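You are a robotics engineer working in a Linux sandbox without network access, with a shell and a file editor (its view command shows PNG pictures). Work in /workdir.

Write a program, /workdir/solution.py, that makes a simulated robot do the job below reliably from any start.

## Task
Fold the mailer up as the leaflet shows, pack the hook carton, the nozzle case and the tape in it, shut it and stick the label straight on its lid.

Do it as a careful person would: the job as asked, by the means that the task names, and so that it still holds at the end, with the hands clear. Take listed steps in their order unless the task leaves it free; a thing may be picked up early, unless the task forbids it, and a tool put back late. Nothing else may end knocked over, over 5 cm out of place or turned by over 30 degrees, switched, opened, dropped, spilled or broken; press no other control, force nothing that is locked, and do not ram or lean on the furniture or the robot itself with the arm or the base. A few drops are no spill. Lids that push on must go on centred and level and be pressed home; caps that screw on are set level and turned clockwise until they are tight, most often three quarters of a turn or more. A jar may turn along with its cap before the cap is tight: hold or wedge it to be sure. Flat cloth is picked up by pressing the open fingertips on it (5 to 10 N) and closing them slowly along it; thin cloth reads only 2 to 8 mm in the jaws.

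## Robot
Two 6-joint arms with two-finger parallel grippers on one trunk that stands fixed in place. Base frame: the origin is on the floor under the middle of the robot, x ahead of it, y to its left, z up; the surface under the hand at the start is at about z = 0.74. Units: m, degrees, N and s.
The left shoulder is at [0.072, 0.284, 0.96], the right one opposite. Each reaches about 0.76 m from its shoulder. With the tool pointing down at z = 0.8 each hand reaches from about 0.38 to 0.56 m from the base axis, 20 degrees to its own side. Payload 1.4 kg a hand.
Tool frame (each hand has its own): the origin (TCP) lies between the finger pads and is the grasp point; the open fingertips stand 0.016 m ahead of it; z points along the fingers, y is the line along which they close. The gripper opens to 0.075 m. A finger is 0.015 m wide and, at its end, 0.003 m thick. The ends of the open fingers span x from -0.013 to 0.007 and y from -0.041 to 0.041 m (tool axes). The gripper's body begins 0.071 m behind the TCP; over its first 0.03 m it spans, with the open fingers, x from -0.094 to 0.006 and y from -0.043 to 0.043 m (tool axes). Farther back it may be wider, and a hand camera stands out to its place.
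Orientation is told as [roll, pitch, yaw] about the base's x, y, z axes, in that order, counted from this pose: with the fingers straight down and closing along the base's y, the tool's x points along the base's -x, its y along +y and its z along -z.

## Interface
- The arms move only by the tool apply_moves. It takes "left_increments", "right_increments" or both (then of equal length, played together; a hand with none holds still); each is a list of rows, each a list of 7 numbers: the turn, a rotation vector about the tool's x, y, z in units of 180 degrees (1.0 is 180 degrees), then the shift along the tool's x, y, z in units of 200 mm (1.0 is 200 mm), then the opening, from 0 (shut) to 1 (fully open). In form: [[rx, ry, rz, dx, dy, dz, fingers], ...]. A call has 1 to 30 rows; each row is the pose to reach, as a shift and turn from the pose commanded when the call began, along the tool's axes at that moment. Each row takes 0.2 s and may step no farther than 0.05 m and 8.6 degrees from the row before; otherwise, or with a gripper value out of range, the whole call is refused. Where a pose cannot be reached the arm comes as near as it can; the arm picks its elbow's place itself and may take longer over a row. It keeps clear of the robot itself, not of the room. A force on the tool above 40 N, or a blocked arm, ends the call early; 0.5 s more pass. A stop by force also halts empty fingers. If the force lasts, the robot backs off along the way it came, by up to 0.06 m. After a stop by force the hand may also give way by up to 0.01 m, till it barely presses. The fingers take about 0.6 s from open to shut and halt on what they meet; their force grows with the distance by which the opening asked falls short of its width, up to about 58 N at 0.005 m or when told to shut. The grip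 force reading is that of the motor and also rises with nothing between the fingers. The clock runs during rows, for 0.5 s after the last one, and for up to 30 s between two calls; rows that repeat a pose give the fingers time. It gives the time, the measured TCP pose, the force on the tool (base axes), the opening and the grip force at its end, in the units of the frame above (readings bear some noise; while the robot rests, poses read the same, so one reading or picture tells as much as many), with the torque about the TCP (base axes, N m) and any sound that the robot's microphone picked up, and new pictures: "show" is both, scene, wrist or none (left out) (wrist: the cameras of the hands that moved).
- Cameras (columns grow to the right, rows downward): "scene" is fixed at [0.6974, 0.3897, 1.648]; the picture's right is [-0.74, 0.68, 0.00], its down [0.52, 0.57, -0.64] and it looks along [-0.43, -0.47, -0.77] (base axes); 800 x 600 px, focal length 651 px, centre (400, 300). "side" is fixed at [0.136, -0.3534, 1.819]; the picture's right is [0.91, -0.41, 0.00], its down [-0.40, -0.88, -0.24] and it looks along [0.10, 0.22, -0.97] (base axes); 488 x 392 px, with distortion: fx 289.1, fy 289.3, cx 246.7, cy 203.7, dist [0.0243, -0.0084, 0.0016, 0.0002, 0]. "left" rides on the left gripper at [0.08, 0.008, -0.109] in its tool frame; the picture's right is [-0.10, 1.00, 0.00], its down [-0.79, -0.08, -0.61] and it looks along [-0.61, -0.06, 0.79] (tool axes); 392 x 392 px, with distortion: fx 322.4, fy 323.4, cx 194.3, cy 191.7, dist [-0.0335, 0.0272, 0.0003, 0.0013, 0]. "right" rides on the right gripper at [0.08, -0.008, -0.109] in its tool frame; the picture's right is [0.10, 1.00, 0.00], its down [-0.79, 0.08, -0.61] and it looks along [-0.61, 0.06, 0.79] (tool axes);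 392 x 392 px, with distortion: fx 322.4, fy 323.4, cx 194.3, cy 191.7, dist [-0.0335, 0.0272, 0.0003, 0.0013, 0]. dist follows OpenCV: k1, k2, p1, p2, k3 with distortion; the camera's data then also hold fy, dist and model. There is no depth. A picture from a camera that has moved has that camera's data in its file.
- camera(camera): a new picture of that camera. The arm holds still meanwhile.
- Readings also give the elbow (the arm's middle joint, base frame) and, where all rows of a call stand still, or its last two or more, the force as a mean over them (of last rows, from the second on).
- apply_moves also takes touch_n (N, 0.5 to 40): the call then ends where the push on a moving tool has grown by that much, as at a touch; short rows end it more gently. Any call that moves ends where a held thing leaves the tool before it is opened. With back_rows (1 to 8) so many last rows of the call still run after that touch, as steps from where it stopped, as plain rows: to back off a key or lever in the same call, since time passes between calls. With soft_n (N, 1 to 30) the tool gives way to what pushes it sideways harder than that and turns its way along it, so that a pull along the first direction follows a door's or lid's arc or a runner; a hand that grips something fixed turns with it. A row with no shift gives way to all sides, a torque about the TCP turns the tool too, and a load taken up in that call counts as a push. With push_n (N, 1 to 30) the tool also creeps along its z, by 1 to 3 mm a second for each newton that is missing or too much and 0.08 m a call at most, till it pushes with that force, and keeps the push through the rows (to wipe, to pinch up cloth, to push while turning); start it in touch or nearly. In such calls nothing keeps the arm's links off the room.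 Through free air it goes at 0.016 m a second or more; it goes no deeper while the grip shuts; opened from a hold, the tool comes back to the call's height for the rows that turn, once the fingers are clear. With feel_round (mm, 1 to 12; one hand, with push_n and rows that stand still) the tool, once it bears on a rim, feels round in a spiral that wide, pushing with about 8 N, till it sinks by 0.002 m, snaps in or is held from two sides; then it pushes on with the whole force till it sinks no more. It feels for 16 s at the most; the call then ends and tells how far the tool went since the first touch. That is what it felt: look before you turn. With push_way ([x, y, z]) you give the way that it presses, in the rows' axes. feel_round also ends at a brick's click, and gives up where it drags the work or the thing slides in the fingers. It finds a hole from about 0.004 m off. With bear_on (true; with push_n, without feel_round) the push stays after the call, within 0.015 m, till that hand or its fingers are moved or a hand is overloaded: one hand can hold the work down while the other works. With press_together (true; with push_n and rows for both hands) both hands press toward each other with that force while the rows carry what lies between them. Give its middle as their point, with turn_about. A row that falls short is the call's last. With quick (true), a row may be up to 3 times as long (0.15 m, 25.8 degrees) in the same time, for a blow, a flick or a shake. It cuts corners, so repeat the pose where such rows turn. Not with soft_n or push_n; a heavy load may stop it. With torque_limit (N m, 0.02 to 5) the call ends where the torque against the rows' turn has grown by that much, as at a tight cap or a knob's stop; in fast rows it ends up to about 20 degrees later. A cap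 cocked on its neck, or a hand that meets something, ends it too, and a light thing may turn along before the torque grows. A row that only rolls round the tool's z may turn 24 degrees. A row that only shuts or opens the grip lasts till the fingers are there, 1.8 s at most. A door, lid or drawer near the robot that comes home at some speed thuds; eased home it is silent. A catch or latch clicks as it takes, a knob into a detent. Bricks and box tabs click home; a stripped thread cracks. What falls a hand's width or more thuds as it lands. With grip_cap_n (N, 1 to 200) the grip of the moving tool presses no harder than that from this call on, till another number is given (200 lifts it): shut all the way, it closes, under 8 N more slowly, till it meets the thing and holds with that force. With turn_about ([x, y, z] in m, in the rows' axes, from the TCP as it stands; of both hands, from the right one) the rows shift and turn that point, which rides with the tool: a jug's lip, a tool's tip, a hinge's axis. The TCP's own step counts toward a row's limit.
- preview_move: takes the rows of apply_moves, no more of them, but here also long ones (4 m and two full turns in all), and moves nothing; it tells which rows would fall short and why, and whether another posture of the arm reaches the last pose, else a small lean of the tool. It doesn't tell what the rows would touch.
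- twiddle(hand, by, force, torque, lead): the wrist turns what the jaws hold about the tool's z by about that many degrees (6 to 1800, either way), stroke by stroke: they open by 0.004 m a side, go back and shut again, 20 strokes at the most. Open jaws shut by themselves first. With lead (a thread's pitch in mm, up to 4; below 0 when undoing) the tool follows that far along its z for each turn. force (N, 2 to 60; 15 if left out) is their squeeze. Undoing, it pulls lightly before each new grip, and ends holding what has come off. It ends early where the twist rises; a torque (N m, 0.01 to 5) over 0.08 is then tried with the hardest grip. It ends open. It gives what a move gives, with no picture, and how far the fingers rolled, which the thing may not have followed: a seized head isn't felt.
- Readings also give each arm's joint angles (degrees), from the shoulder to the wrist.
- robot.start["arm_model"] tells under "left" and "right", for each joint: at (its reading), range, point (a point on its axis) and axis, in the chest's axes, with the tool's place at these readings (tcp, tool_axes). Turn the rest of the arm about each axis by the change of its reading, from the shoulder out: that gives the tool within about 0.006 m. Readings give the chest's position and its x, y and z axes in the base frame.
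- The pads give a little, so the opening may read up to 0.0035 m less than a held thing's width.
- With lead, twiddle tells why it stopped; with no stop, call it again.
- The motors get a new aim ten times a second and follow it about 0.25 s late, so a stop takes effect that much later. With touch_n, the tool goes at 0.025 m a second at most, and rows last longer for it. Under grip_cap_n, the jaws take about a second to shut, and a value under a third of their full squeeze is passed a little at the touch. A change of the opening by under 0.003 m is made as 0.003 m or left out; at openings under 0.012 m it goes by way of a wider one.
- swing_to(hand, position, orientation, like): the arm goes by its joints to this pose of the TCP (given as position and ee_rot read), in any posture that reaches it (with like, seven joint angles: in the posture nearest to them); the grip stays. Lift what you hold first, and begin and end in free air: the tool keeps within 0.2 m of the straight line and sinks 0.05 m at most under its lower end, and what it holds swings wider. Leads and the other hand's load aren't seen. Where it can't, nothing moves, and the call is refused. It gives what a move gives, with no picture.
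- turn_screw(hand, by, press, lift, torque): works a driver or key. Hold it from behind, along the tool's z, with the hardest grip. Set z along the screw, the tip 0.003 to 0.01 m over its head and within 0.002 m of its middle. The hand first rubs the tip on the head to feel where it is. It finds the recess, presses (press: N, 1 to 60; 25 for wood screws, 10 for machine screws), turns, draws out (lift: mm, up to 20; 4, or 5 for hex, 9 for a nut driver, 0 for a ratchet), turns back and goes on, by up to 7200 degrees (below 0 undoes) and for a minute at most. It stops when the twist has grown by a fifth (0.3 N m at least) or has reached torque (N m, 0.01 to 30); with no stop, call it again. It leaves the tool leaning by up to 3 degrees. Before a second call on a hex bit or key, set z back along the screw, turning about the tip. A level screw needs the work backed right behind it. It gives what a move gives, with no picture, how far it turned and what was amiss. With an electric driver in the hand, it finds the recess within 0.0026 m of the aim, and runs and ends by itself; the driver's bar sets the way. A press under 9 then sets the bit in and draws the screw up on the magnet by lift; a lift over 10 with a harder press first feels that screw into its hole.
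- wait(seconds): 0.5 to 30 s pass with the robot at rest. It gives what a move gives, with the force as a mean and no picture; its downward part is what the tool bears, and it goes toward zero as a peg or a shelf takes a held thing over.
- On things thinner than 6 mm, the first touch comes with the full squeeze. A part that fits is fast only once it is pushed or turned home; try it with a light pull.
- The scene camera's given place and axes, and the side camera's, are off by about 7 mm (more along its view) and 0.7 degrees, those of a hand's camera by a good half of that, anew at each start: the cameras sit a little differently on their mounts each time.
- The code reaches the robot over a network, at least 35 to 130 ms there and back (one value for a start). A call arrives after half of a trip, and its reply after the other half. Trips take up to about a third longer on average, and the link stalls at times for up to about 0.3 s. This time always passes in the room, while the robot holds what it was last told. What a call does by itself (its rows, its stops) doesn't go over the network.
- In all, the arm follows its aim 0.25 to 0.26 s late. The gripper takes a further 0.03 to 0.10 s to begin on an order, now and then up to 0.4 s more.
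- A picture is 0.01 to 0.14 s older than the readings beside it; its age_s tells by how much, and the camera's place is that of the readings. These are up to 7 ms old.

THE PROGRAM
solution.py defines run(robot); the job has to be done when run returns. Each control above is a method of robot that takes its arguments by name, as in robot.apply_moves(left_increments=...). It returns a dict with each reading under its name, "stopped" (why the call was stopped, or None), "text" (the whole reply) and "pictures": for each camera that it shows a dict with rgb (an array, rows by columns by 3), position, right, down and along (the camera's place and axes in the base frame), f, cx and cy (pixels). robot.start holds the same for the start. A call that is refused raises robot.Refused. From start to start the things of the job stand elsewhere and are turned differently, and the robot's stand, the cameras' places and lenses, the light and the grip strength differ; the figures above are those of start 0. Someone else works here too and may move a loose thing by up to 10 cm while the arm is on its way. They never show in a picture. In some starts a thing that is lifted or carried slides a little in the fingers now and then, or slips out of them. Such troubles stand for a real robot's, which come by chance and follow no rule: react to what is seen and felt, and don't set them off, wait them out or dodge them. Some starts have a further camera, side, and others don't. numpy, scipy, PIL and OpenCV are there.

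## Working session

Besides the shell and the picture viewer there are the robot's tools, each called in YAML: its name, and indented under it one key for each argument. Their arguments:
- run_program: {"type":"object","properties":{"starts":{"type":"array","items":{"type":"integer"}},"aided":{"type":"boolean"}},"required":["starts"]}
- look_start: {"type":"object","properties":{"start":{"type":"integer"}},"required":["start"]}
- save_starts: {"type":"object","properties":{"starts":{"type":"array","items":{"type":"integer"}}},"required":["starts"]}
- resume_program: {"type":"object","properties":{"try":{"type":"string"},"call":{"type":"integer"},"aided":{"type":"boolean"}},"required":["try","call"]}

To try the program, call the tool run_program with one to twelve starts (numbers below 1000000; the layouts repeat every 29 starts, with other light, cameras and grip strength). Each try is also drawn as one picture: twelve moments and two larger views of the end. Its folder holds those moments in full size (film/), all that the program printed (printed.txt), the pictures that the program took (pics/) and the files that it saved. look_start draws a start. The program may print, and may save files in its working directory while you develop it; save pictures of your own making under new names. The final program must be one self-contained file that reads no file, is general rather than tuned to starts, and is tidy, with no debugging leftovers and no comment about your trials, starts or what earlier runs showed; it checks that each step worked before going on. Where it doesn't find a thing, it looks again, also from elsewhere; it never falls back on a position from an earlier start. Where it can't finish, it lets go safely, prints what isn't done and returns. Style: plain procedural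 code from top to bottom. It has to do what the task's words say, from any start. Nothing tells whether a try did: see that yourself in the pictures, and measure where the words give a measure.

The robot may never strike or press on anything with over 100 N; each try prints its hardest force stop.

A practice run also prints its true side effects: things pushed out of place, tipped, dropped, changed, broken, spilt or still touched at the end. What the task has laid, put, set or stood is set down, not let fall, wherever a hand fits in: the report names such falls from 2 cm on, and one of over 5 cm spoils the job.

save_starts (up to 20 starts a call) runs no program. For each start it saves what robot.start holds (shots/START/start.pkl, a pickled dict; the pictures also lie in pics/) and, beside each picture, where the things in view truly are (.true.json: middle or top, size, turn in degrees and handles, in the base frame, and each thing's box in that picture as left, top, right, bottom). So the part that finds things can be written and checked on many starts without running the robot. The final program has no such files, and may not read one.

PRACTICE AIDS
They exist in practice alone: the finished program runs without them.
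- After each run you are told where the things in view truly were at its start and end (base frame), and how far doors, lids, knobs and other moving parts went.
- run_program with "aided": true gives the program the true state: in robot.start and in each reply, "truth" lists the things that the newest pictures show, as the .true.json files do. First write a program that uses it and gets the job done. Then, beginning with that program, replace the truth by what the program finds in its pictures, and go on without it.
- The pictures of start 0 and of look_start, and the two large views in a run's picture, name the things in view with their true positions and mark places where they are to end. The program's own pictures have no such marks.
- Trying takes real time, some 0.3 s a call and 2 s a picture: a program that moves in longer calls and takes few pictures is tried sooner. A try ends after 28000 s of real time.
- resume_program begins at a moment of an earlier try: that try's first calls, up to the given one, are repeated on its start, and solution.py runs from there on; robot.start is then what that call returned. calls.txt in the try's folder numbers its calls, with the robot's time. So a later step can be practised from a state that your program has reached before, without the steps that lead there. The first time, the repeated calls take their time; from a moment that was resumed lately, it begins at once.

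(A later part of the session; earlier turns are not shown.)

View /workdir/v/m0.png

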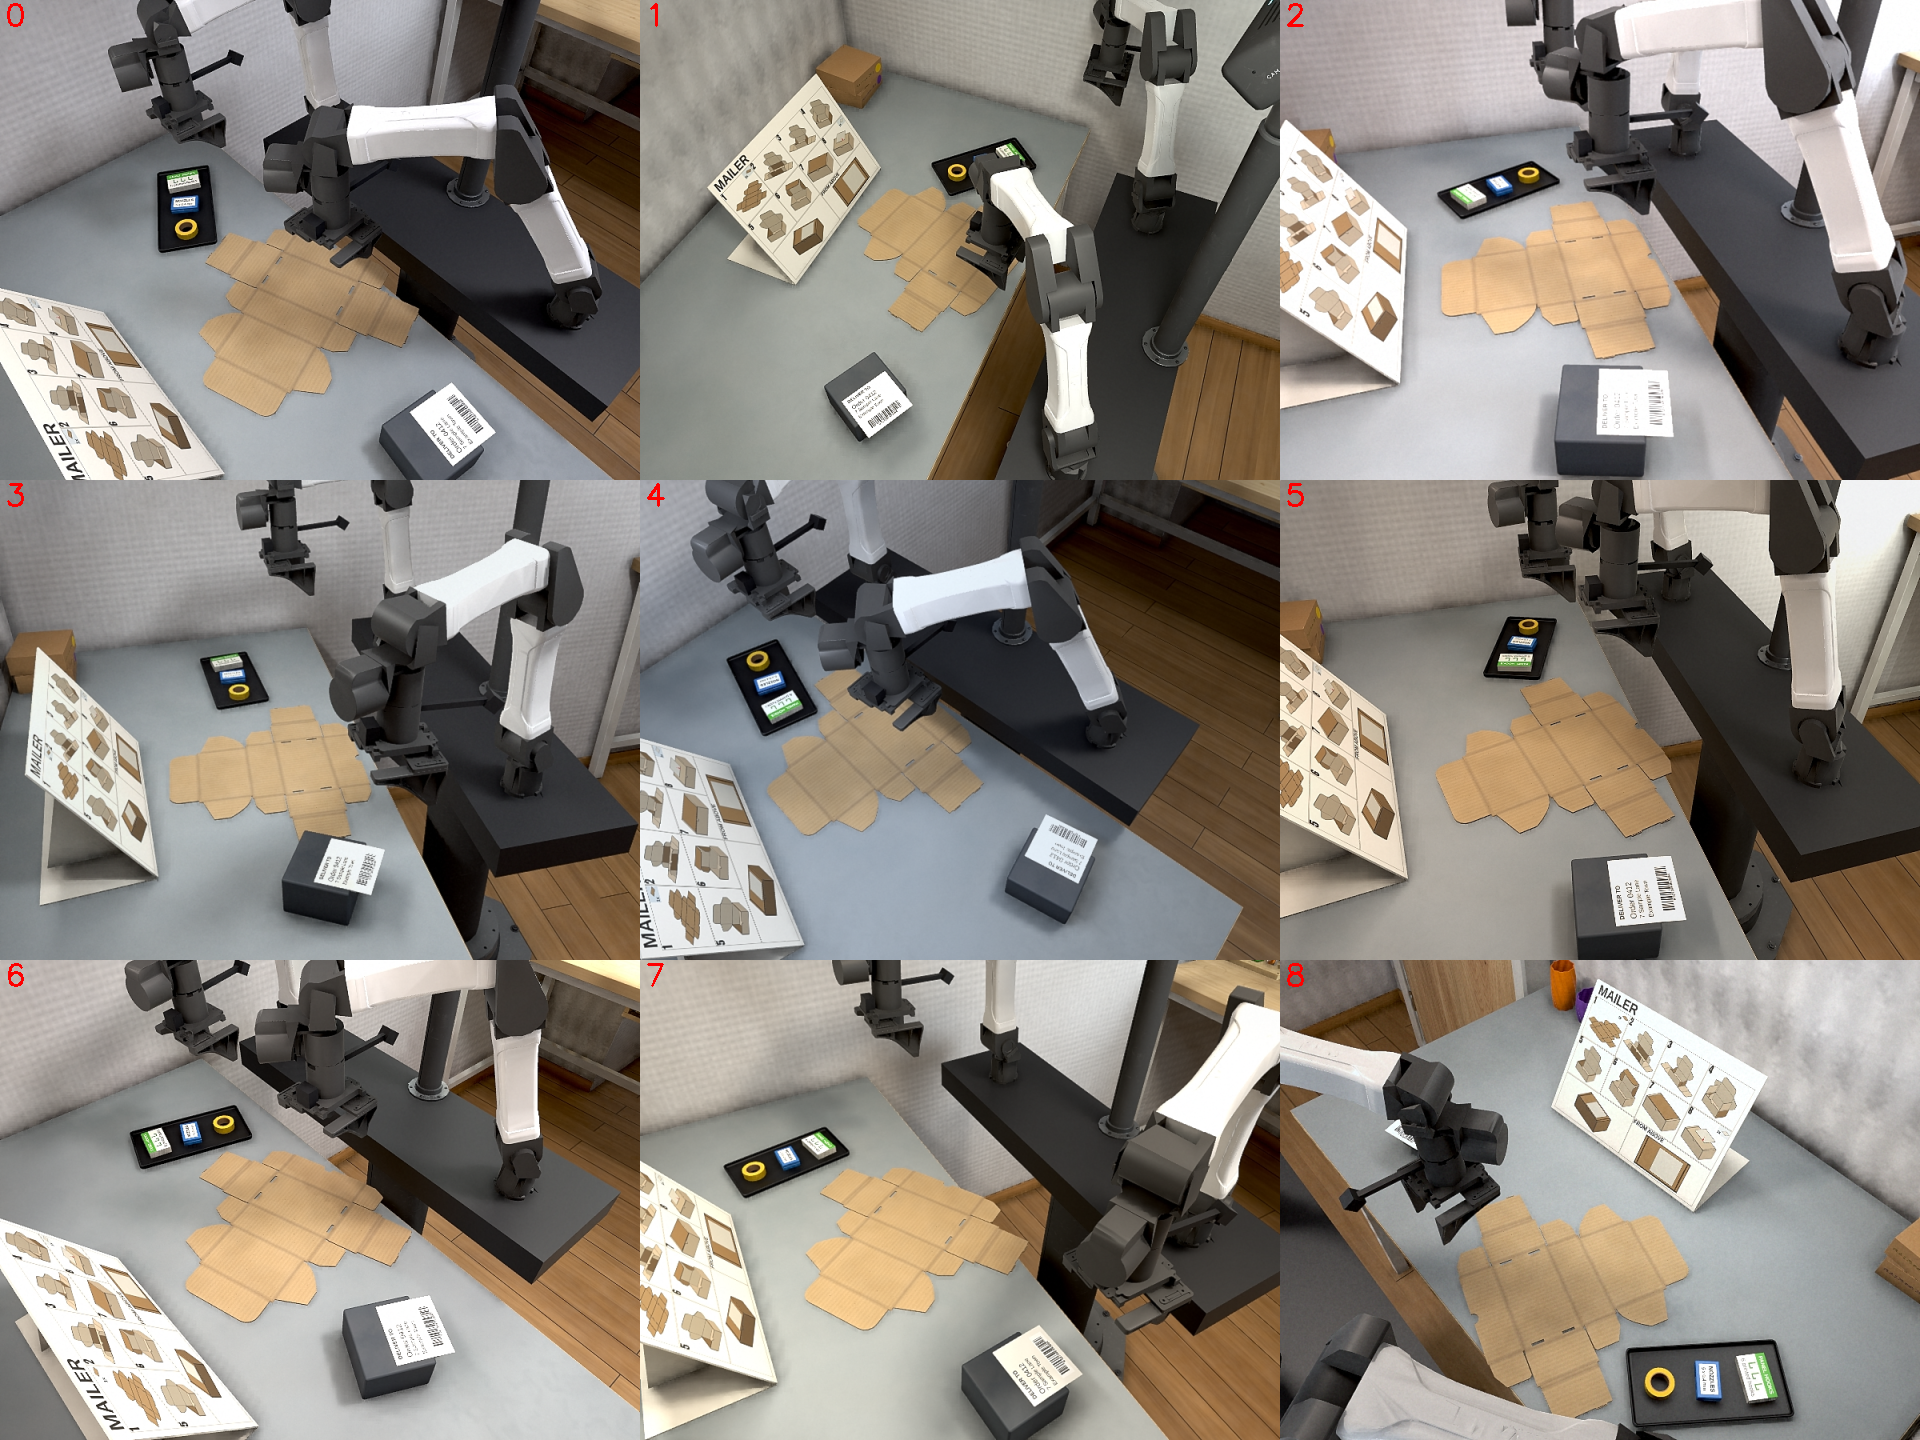

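View /workdir/v/m1.png

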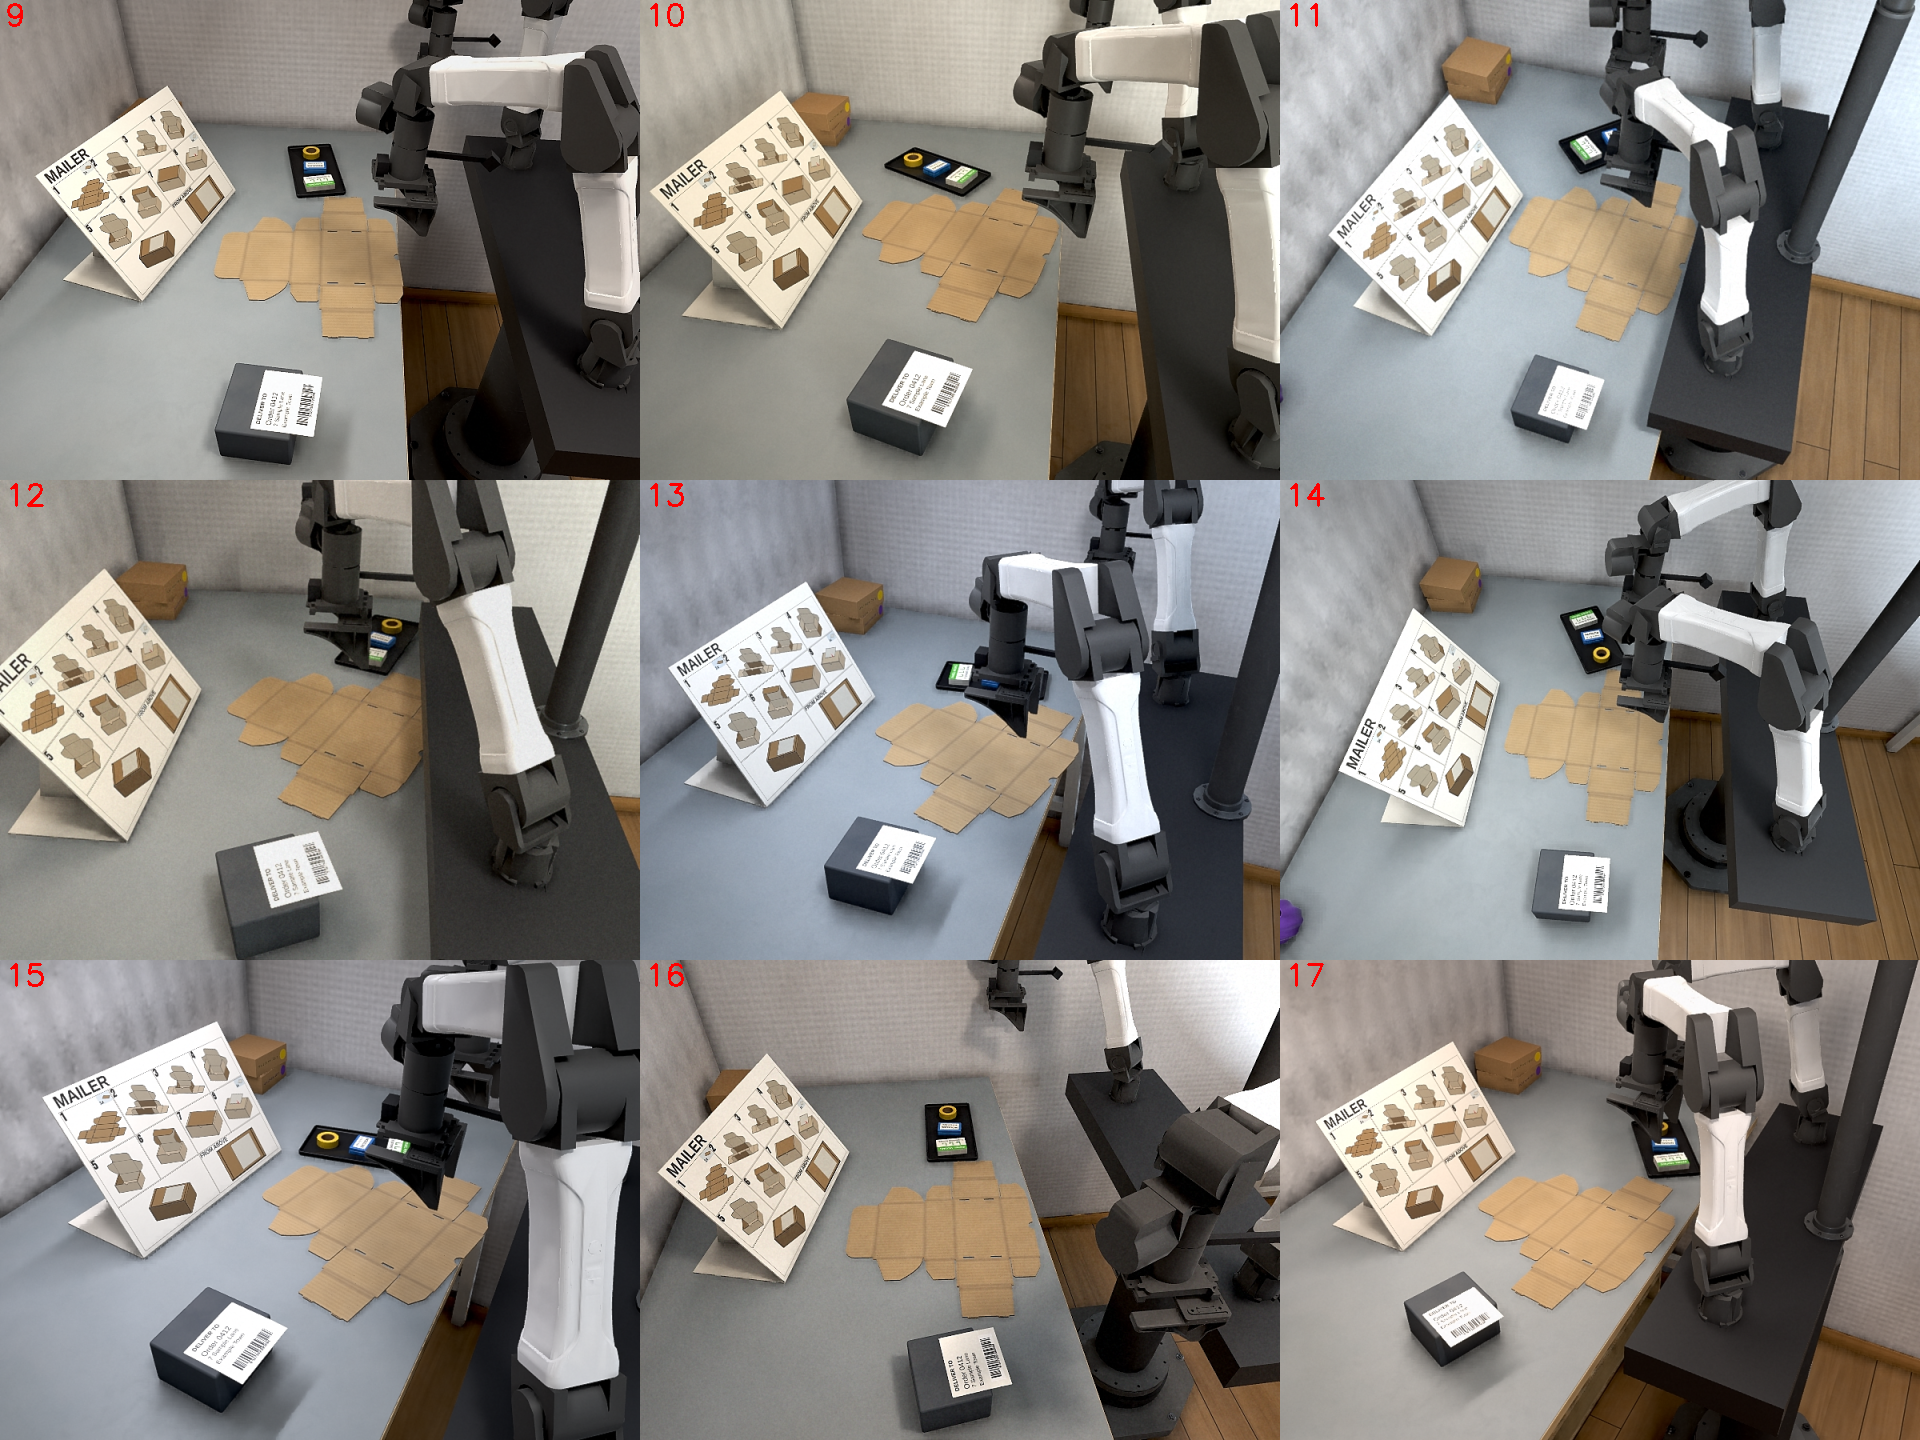

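View /workdir/v/m2.png

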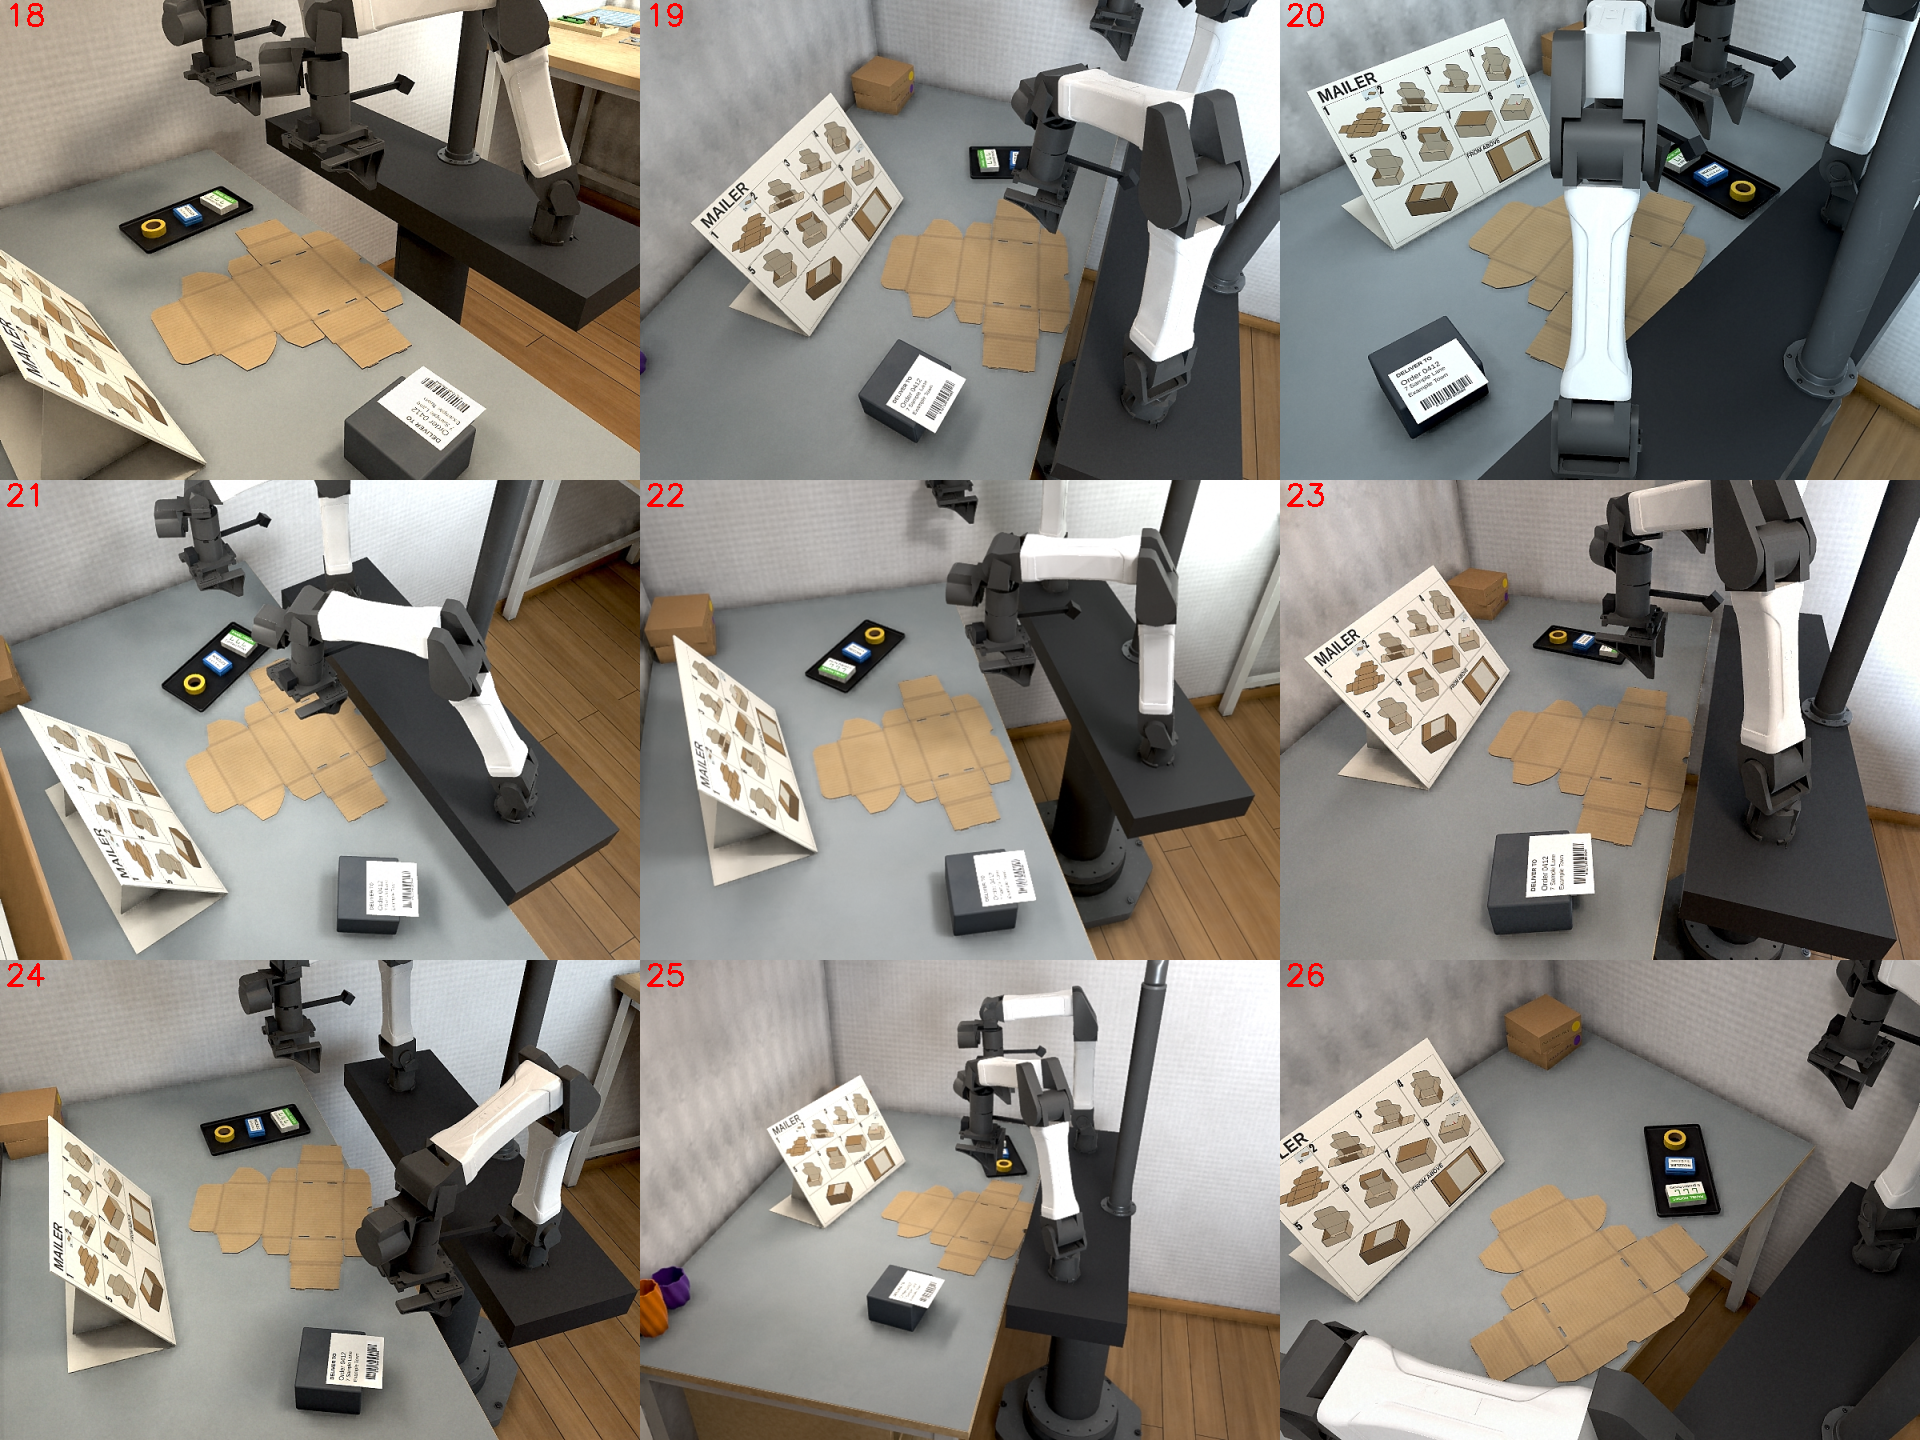

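```bash
cd /workdir; python3 -c "
import cv2, numpy as np, json, glob, collections
acc=collections.defaultdict(list)
for i in range(29):
    T={}
    for f in glob.glob(f'shots/{i}/pics/*.true.json'):
        for t in json.load(open(f))['things']: T[t['name']]=t
    c=np.array(T['mailer']['centre']); ax=np.array(T['mailer left inner wall']['axis']) if 'mailer left inner wall' in T else -np.array(T['mailer right inner wall']['axis'])
    a=np.radians(T['mailer']['yaw']+90)
    R=np.array([[np.cos(a),-np.sin(a),0],[np.sin(a),np.cos(a),0],[0,0,1]])
    for n,t in T.items():
        for k in ['centre','pivot','top']:
            if k in t: acc[n,k].append(R.T@(np.array(t[k])-c))
        if 'handles' in t: acc[n,'handles'].append(R.T@(np.array(t['handles'][0])-c))
        if 'axis' in t: acc[n,'axis'].append(R.T@(np.array(t['axis']))/1000)
        if 'shut_open' in t: acc[n,'so'].append(np.array(t['shut_open'])/1000)
    if 'label feeder' in T: print(T['label feeder'],T['label'])
    if 'mailer lid' in T: print(T['mailer lid'])
for k in sorted(acc): print(k,len(acc[k]),np.round(1000*np.mean(acc[k],0),1),np.round(1000*np.std(acc[k],0),1))
" | cut -c1-420 | tail -75
```

```text
{'name': 'label feeder', 'centre': [0.456, 0.298, 0.777], 'size': [0.12, 0.118, 0.075], 'yaw': -117.0, 'tilt': 0, 'foot_top_z': [0.74, 0.815], 'box': [387, 167, 395, 189]} {'name': 'label', 'centre': [0.423, 0.315, 0.815], 'size': [0.1, 0.091, 0.0], 'yaw': -117.0, 'tilt': 0, 'foot_top_z': [0.814, 0.816]}
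{'name': 'label feeder', 'centre': [0.419, 0.353, 0.777], 'size': [0.12, 0.118, 0.075], 'yaw': -120.0, 'tilt': 0, 'foot_top_z': [0.74, 0.815], 'box': [85, 91, 214, 222]} {'name': 'label', 'centre': [0.387, 0.372, 0.815], 'size': [0.1, 0.091, 0.0], 'yaw': -120.0, 'tilt': 0, 'foot_top_z': [0.814, 0.816], 'box': [103, 93, 222, 194]}
{'name': 'label feeder', 'centre': [0.457, 0.362, 0.777], 'size': [0.12, 0.118, 0.075], 'yaw': -86.0, 'tilt': 0, 'foot_top_z': [0.74, 0.815], 'box': [115, 149, 234, 272]} {'name': 'label', 'centre': [0.419, 0.359, 0.815], 'size': [0.1, 0.091, 0.0], 'yaw': -86.0, 'tilt': 0, 'foot_top_z': [0.814, 0.816], 'box': [114, 159, 220, 244]}
{'name': 'label feeder', 'centre': [0.498, 0.252, 0.777], 'size': [0.12, 0.118, 0.075], 'yaw': -101.0, 'tilt': 0, 'foot_top_z': [0.74, 0.815], 'box': [346, 176, 395, 245]} {'name': 'label', 'centre': [0.461, 0.259, 0.815], 'size': [0.1, 0.091, 0.0], 'yaw': -101.0, 'tilt': 0, 'foot_top_z': [0.814, 0.816], 'box': [385, 232, 395, 253]}
{'name': 'label feeder', 'centre': [0.452, 0.242, 0.777], 'size': [0.12, 0.118, 0.075], 'yaw': -89.0, 'tilt': 0, 'foot_top_z': [0.74, 0.815], 'box': [327, 148, 395, 257]} {'name': 'label', 'centre': [0.415, 0.241, 0.815], 'size': [0.1, 0.091, 0.0], 'yaw': -89.0, 'tilt': 0, 'foot_top_z': [0.814, 0.816], 'box': [362, 162, 395, 232]}
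{'name': 'label feeder', 'centre': [0.575, 0.356, 0.777], 'size': [0.12, 0.118, 0.075], 'yaw': -83.0, 'tilt': 0, 'foot_top_z': [0.74, 0.815], 'box': [126, 207, 225, 303]} {'name': 'label', 'centre': [0.538, 0.352, 0.815], 'size': [0.1, 0.091, 0.0], 'yaw': -83.0, 'tilt': 0, 'foot_top_z': [0.814, 0.816], 'box': [122, 224, 212, 283]}Traceback (most recent call last):
  File "<string>", line 8, in <module>
    c=np.array(T['mailer']['centre']); ax=np.array(T['mailer left inner wall']['axis']) if 'mailer left inner wall' in T else -np.array(T['mailer right inner wall']['axis'])
                                                                                                                                        ~^^^^^^^^^^^^^^^^^^^^^^^^^^^
KeyError: 'mailer right inner wall'
```

```bash
cd /workdir; python3 -c "
import cv2, numpy as np
im=cv2.imread('shots/20/pics/000_scene.png')
cv2.imwrite('v/a.png', cv2.resize(im[10:330,20:350],None,fx=4,fy=4,interpolation=cv2.INTER_CUBIC))
"
```

```text
(no output)
```

View /workdir/v/a.png

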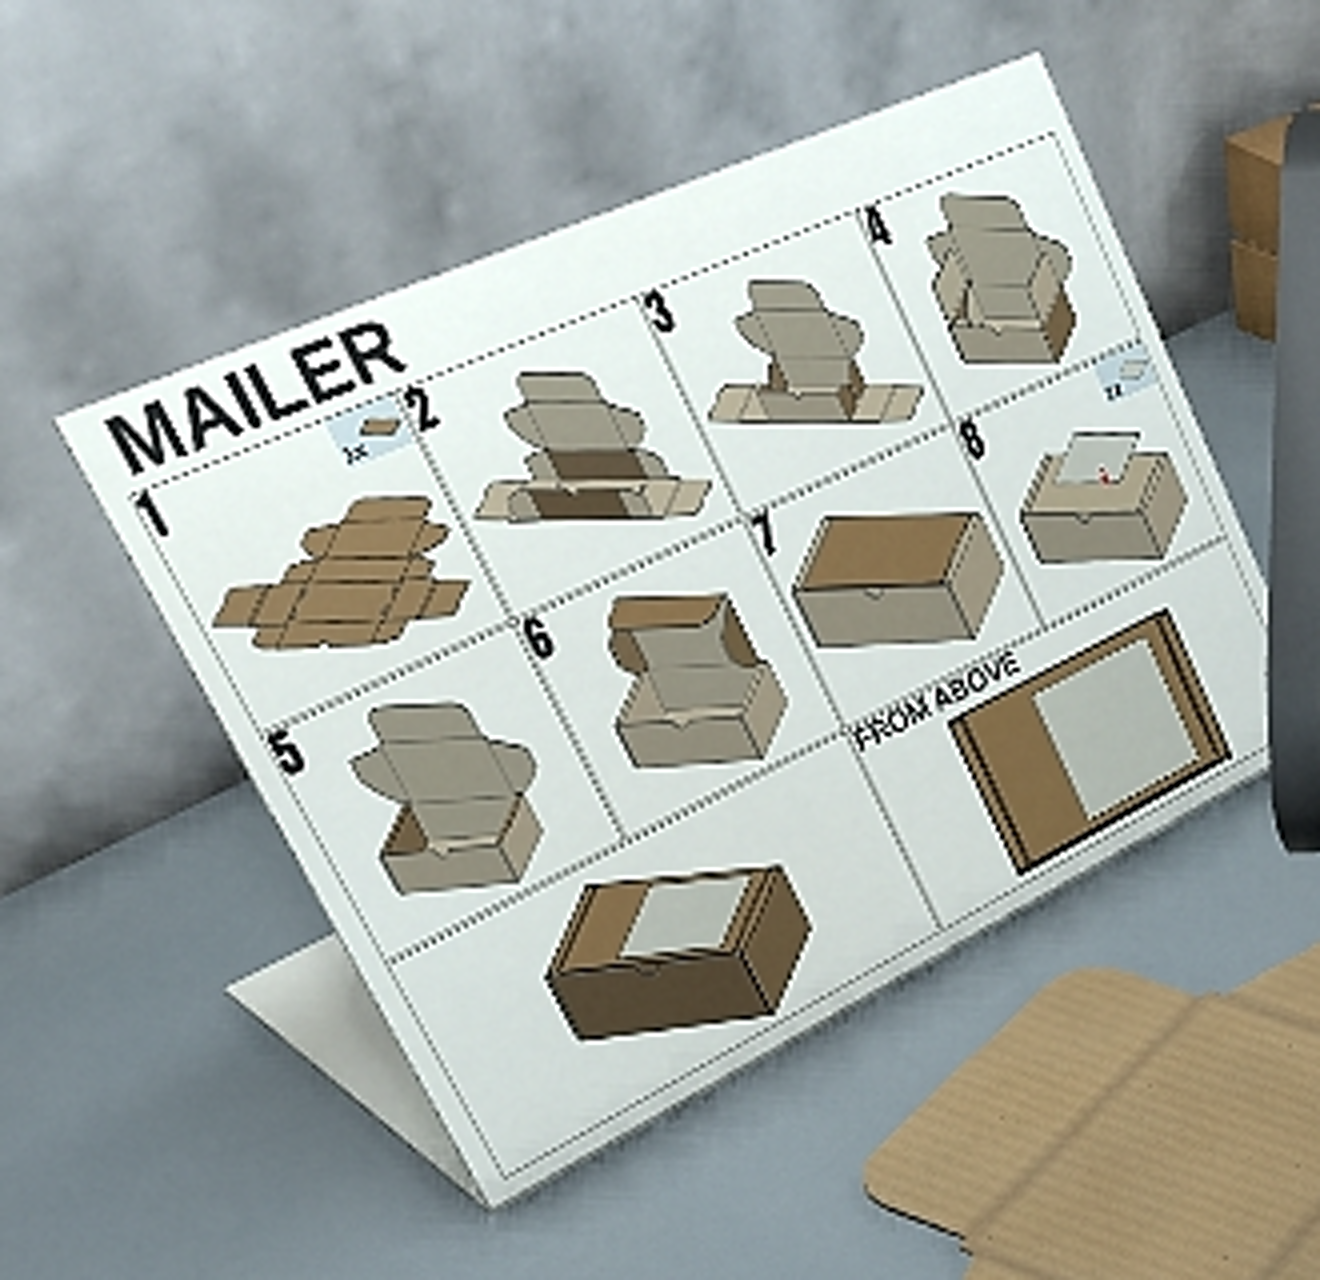

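```bash
cd /workdir; python3 -c "
import cv2, numpy as np, json, glob, collections
acc=collections.defaultdict(list)
for i in range(29):
    T={}
    for f in glob.glob(f'shots/{i}/pics/*.true.json'):
        for t in json.load(open(f))['things']: T[t['name']]=t
    c=np.array(T['mailer']['centre'])
    a=np.radians(T['mailer']['yaw']+90)
    R=np.array([[np.cos(a),-np.sin(a),0],[np.sin(a),np.cos(a),0],[0,0,1]])
    for n,t in T.items():
        if not n.startswith('mailer'): continue
        for k in ['centre','pivot','top']:
            if k in t: acc[n,k].append(R.T@(np.array(t[k])-c))
        if 'handles' in t: acc[n,'handles'].append(R.T@(np.array(t['handles'][0])-c))
        if 'shut_open' in t: acc[n,'so'].append(np.array(t['shut_open'])/1000)
for k in sorted(acc): print(k,len(acc[k]),np.round(1000*np.mean(acc[k],0),1),np.round(1000*np.std(acc[k],0),1))
import pickle
for i in range(29):
    s=pickle.load(open(f'shots/{i}/start.pkl','rb'))
    print(i,list(s['pictures']),s['pictures']['scene']['position'],s['pictures']['scene']['f'],s['pictures']['scene']['rgb'].shape,s['pictures']['left']['rgb'].shape,s['pictures']['left']['f'],s['chest position'],s['left_position'])
" | cut -c1-420 
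```

```text
('mailer', 'centre') 29 [0. 0. 0.] [0. 0. 0.]
('mailer back wall', 'centre') 22 [86.7  0.1  0. ] [0.4 0.5 0. ]
('mailer back wall', 'pivot') 22 [54.   0.1  0. ] [0.5 0.5 0. ]
('mailer back wall', 'so') 22 [90.  0.] [0. 0.]
('mailer front wall', 'centre') 26 [-86.2   0.    0. ] [0.3 0.7 0. ]
('mailer front wall', 'pivot') 26 [-54.  -0.   0.] [0.2 0.5 0. ]
('mailer front wall', 'so') 26 [90.  0.] [0. 0.]
('mailer inside', 'top') 29 [4.  0.1 2. ] [0.3 0.4 0. ]
('mailer left back ear', 'centre') 19 [ 84.9 114.    0. ] [0.7 0.5 0. ]
('mailer left back ear', 'handles') 19 [ 81. 132.   0.] [0.7 0.6 0. ]
('mailer left back ear', 'pivot') 19 [87.1 90.   0. ] [0.6 0.6 0. ]
('mailer left back ear', 'so') 19 [90.  0.] [0. 0.]
('mailer left front ear', 'centre') 28 [-85.2 113.8   0. ] [0.6 0.7 0. ]
('mailer left front ear', 'handles') 28 [-81.5 131.9   0. ] [0.8 0.6 0. ]
('mailer left front ear', 'pivot') 28 [-87.5  89.8   0. ] [0.6 0.7 0. ]
('mailer left front ear', 'so') 28 [90.  0.] [0. 0.]
('mailer left inner wall', 'centre') 23 [ -0.4 197.1   0. ] [1.2 0.4 0. ]
('mailer left inner wall', 'handles') 23 [ -0.5 221.3   0. ] [1.3 0.4 0. ]
('mailer left inner wall', 'pivot') 23 [ -0.4 165.1   0. ] [0.8 0.4 0. ]
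('mailer left inner wall', 'so') 23 [90.  0.] [0. 0.]
('mailer left lid wing', 'centre') 5 [170.8 106.6   0. ] [0.6 0.7 0. ]
('mailer left lid wing', 'handles') 5 [180.9 131.    0. ] [0.5 0.8 0. ]
('mailer left lid wing', 'pivot') 5 [169.2  82.8   0. ] [0.5 0.7 0. ]
('mailer left lid wing', 'so') 5 [90.  0.] [0. 0.]
('mailer left outer wall', 'centre') 26 [-1.00e-01  1.26e+02  0.00e+00] [0.8 0.4 0. ]
('mailer left outer wall', 'pivot') 26 [-0.2 93.4  0. ] [0.5 0.3 0. ]
('mailer left outer wall', 'so') 26 [90.  0.] [0. 0.]
('mailer left wall top', 'centre') 27 [ -0.2 161.9   0. ] [1.  0.4 0. ]
('mailer left wall top', 'pivot') 27 [ -0.4 158.4   0. ] [0.9 0.4 0. ]
('mailer left wall top', 'so') 27 [90.  0.] [0. 0.]
('mailer lid', 'centre') 1 [171.4  -1.    0. ] [0. 0. 0.]
('mailer lid', 'pivot') 1 [118.3  -0.3   0. ] [0. 0. 0.]
('mailer lid', 'so') 1 [90.  0.] [0. 0.]
('mailer right back ear', 'centre') 8 [  85.2 -113.6    0. ] [0.6 0.3 0. ]
('mailer right back ear', 'handles') 8 [  81.5 -131.8    0. ] [0.8 0.6 0. ]
('mailer right back ear', 'pivot') 8 [ 87.5 -89.7   0. ] [0.9 0.5 0. ]
('mailer right back ear', 'so') 8 [90.  0.] [0. 0.]
('mailer right front ear', 'centre') 21 [ -85.1 -113.7    0. ] [0.9 0.7 0. ]
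('mailer right front ear', 'handles') 21 [ -81.1 -131.9    0. ] [1.1 0.7 0. ]
('mailer right front ear', 'pivot') 21 [-87.3 -89.9   0. ] [0.8 0.7 0. ]
('mailer right front ear', 'so') 21 [90.  0.] [0. 0.]
('mailer right inner wall', 'centre') 18 [   0.3 -196.9    0. ] [1.1 0.3 0. ]
('mailer right inner wall', 'handles') 18 [   0.3 -221.5    0. ] [1.3 0.4 0. ]
('mailer right inner wall', 'pivot') 18 [   0.2 -165.1    0. ] [1.  0.4 0. ]
('mailer right inner wall', 'so') 18 [90.  0.] [0. 0.]
('mailer right lid wing', 'centre') 1 [ 172.4 -105.4    0. ] [0. 0. 0.]
('mailer right lid wing', 'handles') 1 [ 182.3 -129.5    0. ] [0. 0. 0.]
('mailer right lid wing', 'pivot') 1 [170.2 -81.7   0. ] [0. 0. 0.]
('mailer right lid wing', 'so') 1 [90.  0.] [0. 0.]
('mailer right outer wall', 'centre') 21 [ 1.000e-01 -1.259e+02  0.000e+00] [0.9 0.4 0. ]
('mailer right outer wall', 'pivot') 21 [  0.  -93.3   0. ] [0.8 0.5 0. ]
('mailer right outer wall', 'so') 21 [90.  0.] [0. 0.]
('mailer right wall top', 'centre') 18 [   0.4 -161.8    0. ] [0.9 0.4 0. ]
('mailer right wall top', 'pivot') 18 [   0.4 -158.3    0. ] [1.  0.4 0. ]
('mailer right wall top', 'so') 18 [90.  0.] [0. 0.]
0 ['scene', 'right', 'left', 'side'] [0.6974 0.3897 1.648 ] 651.4 (600, 800, 3) (392, 392, 3) 322.4 [0.0001, 0.0001, 0.9601] [0.2722, -0.0256, 0.9567]
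1 ['scene', 'right', 'left', 'side'] [0.0853 0.7086 1.9144] 768.4 (600, 800, 3) (392, 392, 3) 322.4 [-0.0, -0.0002, 0.9601] [0.2729, 0.0207, 0.9566]
2 ['scene', 'right', 'left', 'side'] [0.5119 0.6685 1.3776] 670.0 (600, 800, 3) (392, 392, 3) 322.4 [-0.0001, -0.0001, 0.9601] [0.2738, -0.0034, 0.9565]
3 ['scene', 'right', 'left', 'side'] [0.5938 1.0903 1.5929] 824.2 (600, 800, 3) (392, 392, 3) 322.4 [0.0, 0.0001, 0.9598] [0.2962, 0.4062, 1.0016]
4 ['scene', 'right', 'left', 'side'] [0.6925 0.4676 1.7291] 684.7 (600, 800, 3) (392, 392, 3) 322.4 [0.0002, 0.0001, 0.9601] [0.2737, 0.0097, 0.9566]
5 ['scene', 'right', 'left', 'side'] [0.5421 0.7969 1.4672] 698.4 (600, 800, 3) (392, 392, 3) 322.4 [-0.0001, -0.0002, 0.9603] [0.2686, 0.0548, 0.9911]
6 ['scene', 'right', 'left', 'side'] [0.7433 0.5695 1.5301] 642.7 (600, 800, 3) (392, 392, 3) 322.4 [-0.0, -0.0001, 0.9598] [0.2655, 0.064, 0.9822]
7 ['scene', 'right', 'left', 'side'] [0.7239 0.6526 1.5243] 662.5 (600, 800, 3) (392, 392, 3) 322.4 [-0.0001, -0.0001, 0.9601] [0.2968, 0.4002, 0.9535]
8 ['scene', 'right', 'left', 'side'] [ 0.1229 -0.573   1.7009] 728.4 (600, 800, 3) (392, 392, 3) 322.4 [-0.0, 0.0, 0.9599] [0.2719, -0.0255, 0.9572]
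9 ['scene', 'right', 'left', 'side'] [0.448  0.7934 1.4744] 623.3 (600, 800, 3) (392, 392, 3) 322.4 [-0.0, -0.0, 0.9598] [0.3256, 0.0744, 0.9568]
10 ['scene', 'right', 'left', 'side'] [0.3345 0.6913 1.395 ] 642.5 (600, 800, 3) (392, 392, 3) 322.4 [0.0, 0.0001, 0.9599] [0.2734, 0.0115, 0.9568]
11 ['scene', 'right', 'left', 'side'] [0.1235 0.8738 1.8918] 805.5 (600, 800, 3) (392, 392, 3) 322.4 [0.0, 0.0002, 0.96] [0.2671, 0.0575, 0.9901]
12 ['scene', 'right', 'left', 'side'] [0.2424 0.7669 1.4003] 705.5 (600, 800, 3) (392, 392, 3) 322.4 [-0.0001, -0.0001, 0.9599] [0.2696, -0.0391, 0.957]
13 ['scene', 'right', 'left', 'side'] [0.0722 0.9128 1.5496] 824.2 (600, 800, 3) (392, 392, 3) 322.4 [-0.0001, -0.0001, 0.9599] [0.2738, 0.0053, 0.9565]
14 ['scene', 'right', 'left', 'side'] [0.3955 0.6107 1.6555] 516.6 (600, 800, 3) (392, 392, 3) 322.4 [-0.0001, -0.0001, 0.96] [0.3261, 0.0759, 0.9564]
15 ['scene', 'right', 'left', 'side'] [0.1408 0.6332 1.3867] 699.4 (600, 800, 3) (392, 392, 3) 322.4 [0.0001, 0.0001, 0.9602] [0.2718, 0.0177, 0.9564]
16 ['scene', 'right', 'left', 'side'] [0.6173 0.7288 1.5184] 611.0 (600, 800, 3) (392, 392, 3) 322.4 [0.0001, 0.0001, 0.9599] [0.2899, 0.4159, 1.0058]
17 ['scene', 'right', 'left', 'side'] [-0.111   1.0399  1.6165] 824.2 (600, 800, 3) (392, 392, 3) 322.4 [-0.0002, -0.0001, 0.96] [0.2621, 0.0776, 1.0261]
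18 ['scene', 'right', 'left', 'side'] [0.856  0.7296 1.3957] 731.2 (600, 800, 3) (392, 392, 3) 322.4 [0.0001, 0.0001, 0.96] [0.3197, 0.0969, 0.9792]
19 ['scene', 'right', 'left', 'side'] [0.2192 0.6647 1.5426] 579.6 (600, 800, 3) (392, 392, 3) 322.4 [0.0001, 0.0001, 0.9599] [0.2672, 0.0563, 0.9567]
20 ['scene', 'right', 'left', 'side'] [-0.1397  0.5117  1.4703] 744.3 (600, 800, 3) (392, 392, 3) 322.4 [-0.0, -0.0, 0.9601] [0.272, -0.0251, 0.9567]
21 ['scene', 'right', 'left', 'side'] [0.668  0.639  1.9509] 824.2 (600, 800, 3) (392, 392, 3) 322.4 [-0.0001, 0.0, 0.96] [0.2713, -0.0325, 0.9566]
22 ['scene', 'right', 'left', 'side'] [0.6388 1.0375 1.807 ] 824.2 (600, 800, 3) (392, 392, 3) 322.4 [-0.0001, -0.0001, 0.9599] [0.3006, 0.1471, 1.0037]
23 ['scene', 'right', 'left', 'side'] [0.1771 0.7837 1.3992] 591.7 (600, 800, 3) (392, 392, 3) 322.4 [-0.0002, -0.0001, 0.96] [0.2681, 0.0517, 0.9569]
24 ['scene', 'right', 'left', 'side'] [0.6728 0.9624 1.764 ] 824.2 (600, 800, 3) (392, 392, 3) 322.4 [0.0, 0.0, 0.96] [0.3015, 0.3902, 0.9538]
25 ['scene', 'right', 'left', 'side'] [0.0215 1.4536 1.7515] 824.2 (600, 800, 3) (392, 392, 3) 322.4 [0.0, -0.0, 0.9599] [0.2714, 0.0278, 0.9567]
26 ['scene', 'right', 'left', 'side'] [0.0465 0.4191 1.6765] 729.8 (600, 800, 3) (392, 392, 3) 322.4 [-0.0001, 0.0001, 0.9599] [0.2895, 0.4191, 1.0108]
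27 ['scene', 'right', 'left', 'side'] [0.141  0.7426 1.455 ] 588.5 (600, 800, 3) (392, 392, 3) 322.4 [0.0, 0.0, 0.9599] [0.2688, 0.0476, 0.9813]
28 ['scene', 'right', 'left', 'side'] [0.5918 0.5162 1.6391] 620.6 (600, 800, 3) (392, 392, 3) 322.4 [-0.0, 0.0001, 0.96] [0.3237, 0.0833, 0.9566]
```

```bash
mkdir -p /workdir/dev; cd /workdir; cat > dev/lib0.py <<'EOF'
import numpy as np, cv2, pickle, time
from scipy.spatial.transform import Rotation as Rot
DOWN = np.diag([-1.0, 1.0, -1.0])
HANDS = ("left", "right")
def rpy(r, p, y):
    return Rot.from_euler("xyz", [r, p, y], degrees=True).as_matrix() @ DOWN
def to_rpy(R):
    return Rot.from_matrix(R @ DOWN).as_euler("xyz", degrees=True)
class S: pass
LOG = []
def init(robot):
    S.robot = robot
    S.last = robot.start
    S.cmd = {h: (np.array(robot.start[h + "_position"]), rpy(*robot.start[h + "_ee_rot"])) for h in HANDS}
    S.grip = {h: min(1.0, robot.start[h + "_opening"] / 0.075) for h in HANDS}
    S.t0 = time.time()
def meas(h):
    return np.array(S.last[h + "_position"]), rpy(*S.last[h + "_ee_rot"])
def move(targets, step=0.03, turn=7.0, hold=0, show=None, **kw):
    """targets: hand -> list of (p, R, grip) waypoints, equal counts."""
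    rows = {h: [] for h in targets}
    cur = {h: (*S.cmd[h], S.grip[h]) for h in targets}
    for i in range(len(next(iter(targets.values())))):
        n = 1
        for h in targets:
            p, R, g = targets[h][i]
            n = max(n, int(np.ceil(np.linalg.norm(p - cur[h][0]) / step)), int(np.ceil(np.degrees(Rot.from_matrix(cur[h][1].T @ R).magnitude()) / turn)))
        for h in targets:
            p, R, g = targets[h][i]
            p0, R0, g0 = cur[h]
            w = Rot.from_matrix(R0.T @ R).as_rotvec()
            for k in range(1, n + 1):
                rows[h].append((p0 + (np.array(p) - p0) * k / n, R0 @ Rot.from_rotvec(w * k / n).as_matrix(), g))
            cur[h] = (np.array(p), R, g)
    for h in targets: rows[h] += [rows[h][-1]] * hold
    N = len(next(iter(rows.values())))
    for a in range(0, N, 30):
        args = {}
        for h in targets:
            p0, R0 = S.cmd[h]
            args[h + "_increments"] = [[*(Rot.from_matrix(R0.T @ R).as_rotvec() / np.pi), *(R0.T @ (p - p0) / 0.2), float(g)] for p, R, g in rows[h][a:a + 30]]
        if show and a + 30 >= N: args["show"] = show
        r = S.robot.apply_moves(**args, **kw)
        S.last = r
        for h in targets:
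            p, R, g = rows[h][a:a + 30][-1]
            S.cmd[h] = (p, R); S.grip[h] = g
        if r["stopped"]:
            print("STOPPED", r["stopped"])
            for h in targets: S.cmd[h] = meas(h)
            break
    return r
def go(h, p, R, g=None, **kw):
    return move({h: [(np.array(p, float), R, S.grip[h] if g is None else g)]}, **kw)
def rep(tag=""):
    r = S.last
    for h in HANDS:
        p, R = meas(h)
        print(tag, h, "t", r["t"], "wall %.0f" % (time.time() - S.t0), "p", p, "err", np.round(1000 * (p - S.cmd[h][0]), 1), "rerr", np.round(np.degrees(Rot.from_matrix(R @ S.cmd[h][1].T).as_rotvec()), 1), "F", r[h + "_ft_force"], "op", r[h + "_opening"], "q", r[h + "_joint angles"])
def snap(name, tag=""):
    r = S.robot.camera(camera=name)
    LOG.append((tag, name, {k: v for k, v in S.last.items() if k != "pictures"}, r))
    return r
def dump():
    pickle.dump(LOG, open("log.pkl", "wb"))
EOF
cat > dev/e1.py <<'EOF'
def run(robot):
    init(robot)
    print([a for a in dir(robot) if not a.startswith("_")])
    print(robot.start.keys())
    r = go("left", [0.33, 0.10, 0.95], rpy(0, 0, 0)); rep("a"); print(r["text"])
    r = snap("left"); print(r.keys(), r["text"])
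    go("right", [0.33, -0.13, 0.90], rpy(0, 0, 0)); rep("b")
    snap("right"); snap("scene")
    go("left", [0.36, 0.10, 0.95], rpy(0, 0, -90)); rep("c")
    snap("left"); snap("scene")
    go("left", [0.36, 0.08, 1.0], rpy(-45, 0, 0) @ DOWN @ rpy(0,0,-90)); rep("d")
    snap("left"); snap("scene")
    print(robot.preview_move(left_increments=[[0,0,0,0,0,3,1]])["text"])
    dump()
EOF
cat dev/lib0.py dev/e1.py > solution.py
```

```text
(no output)
```

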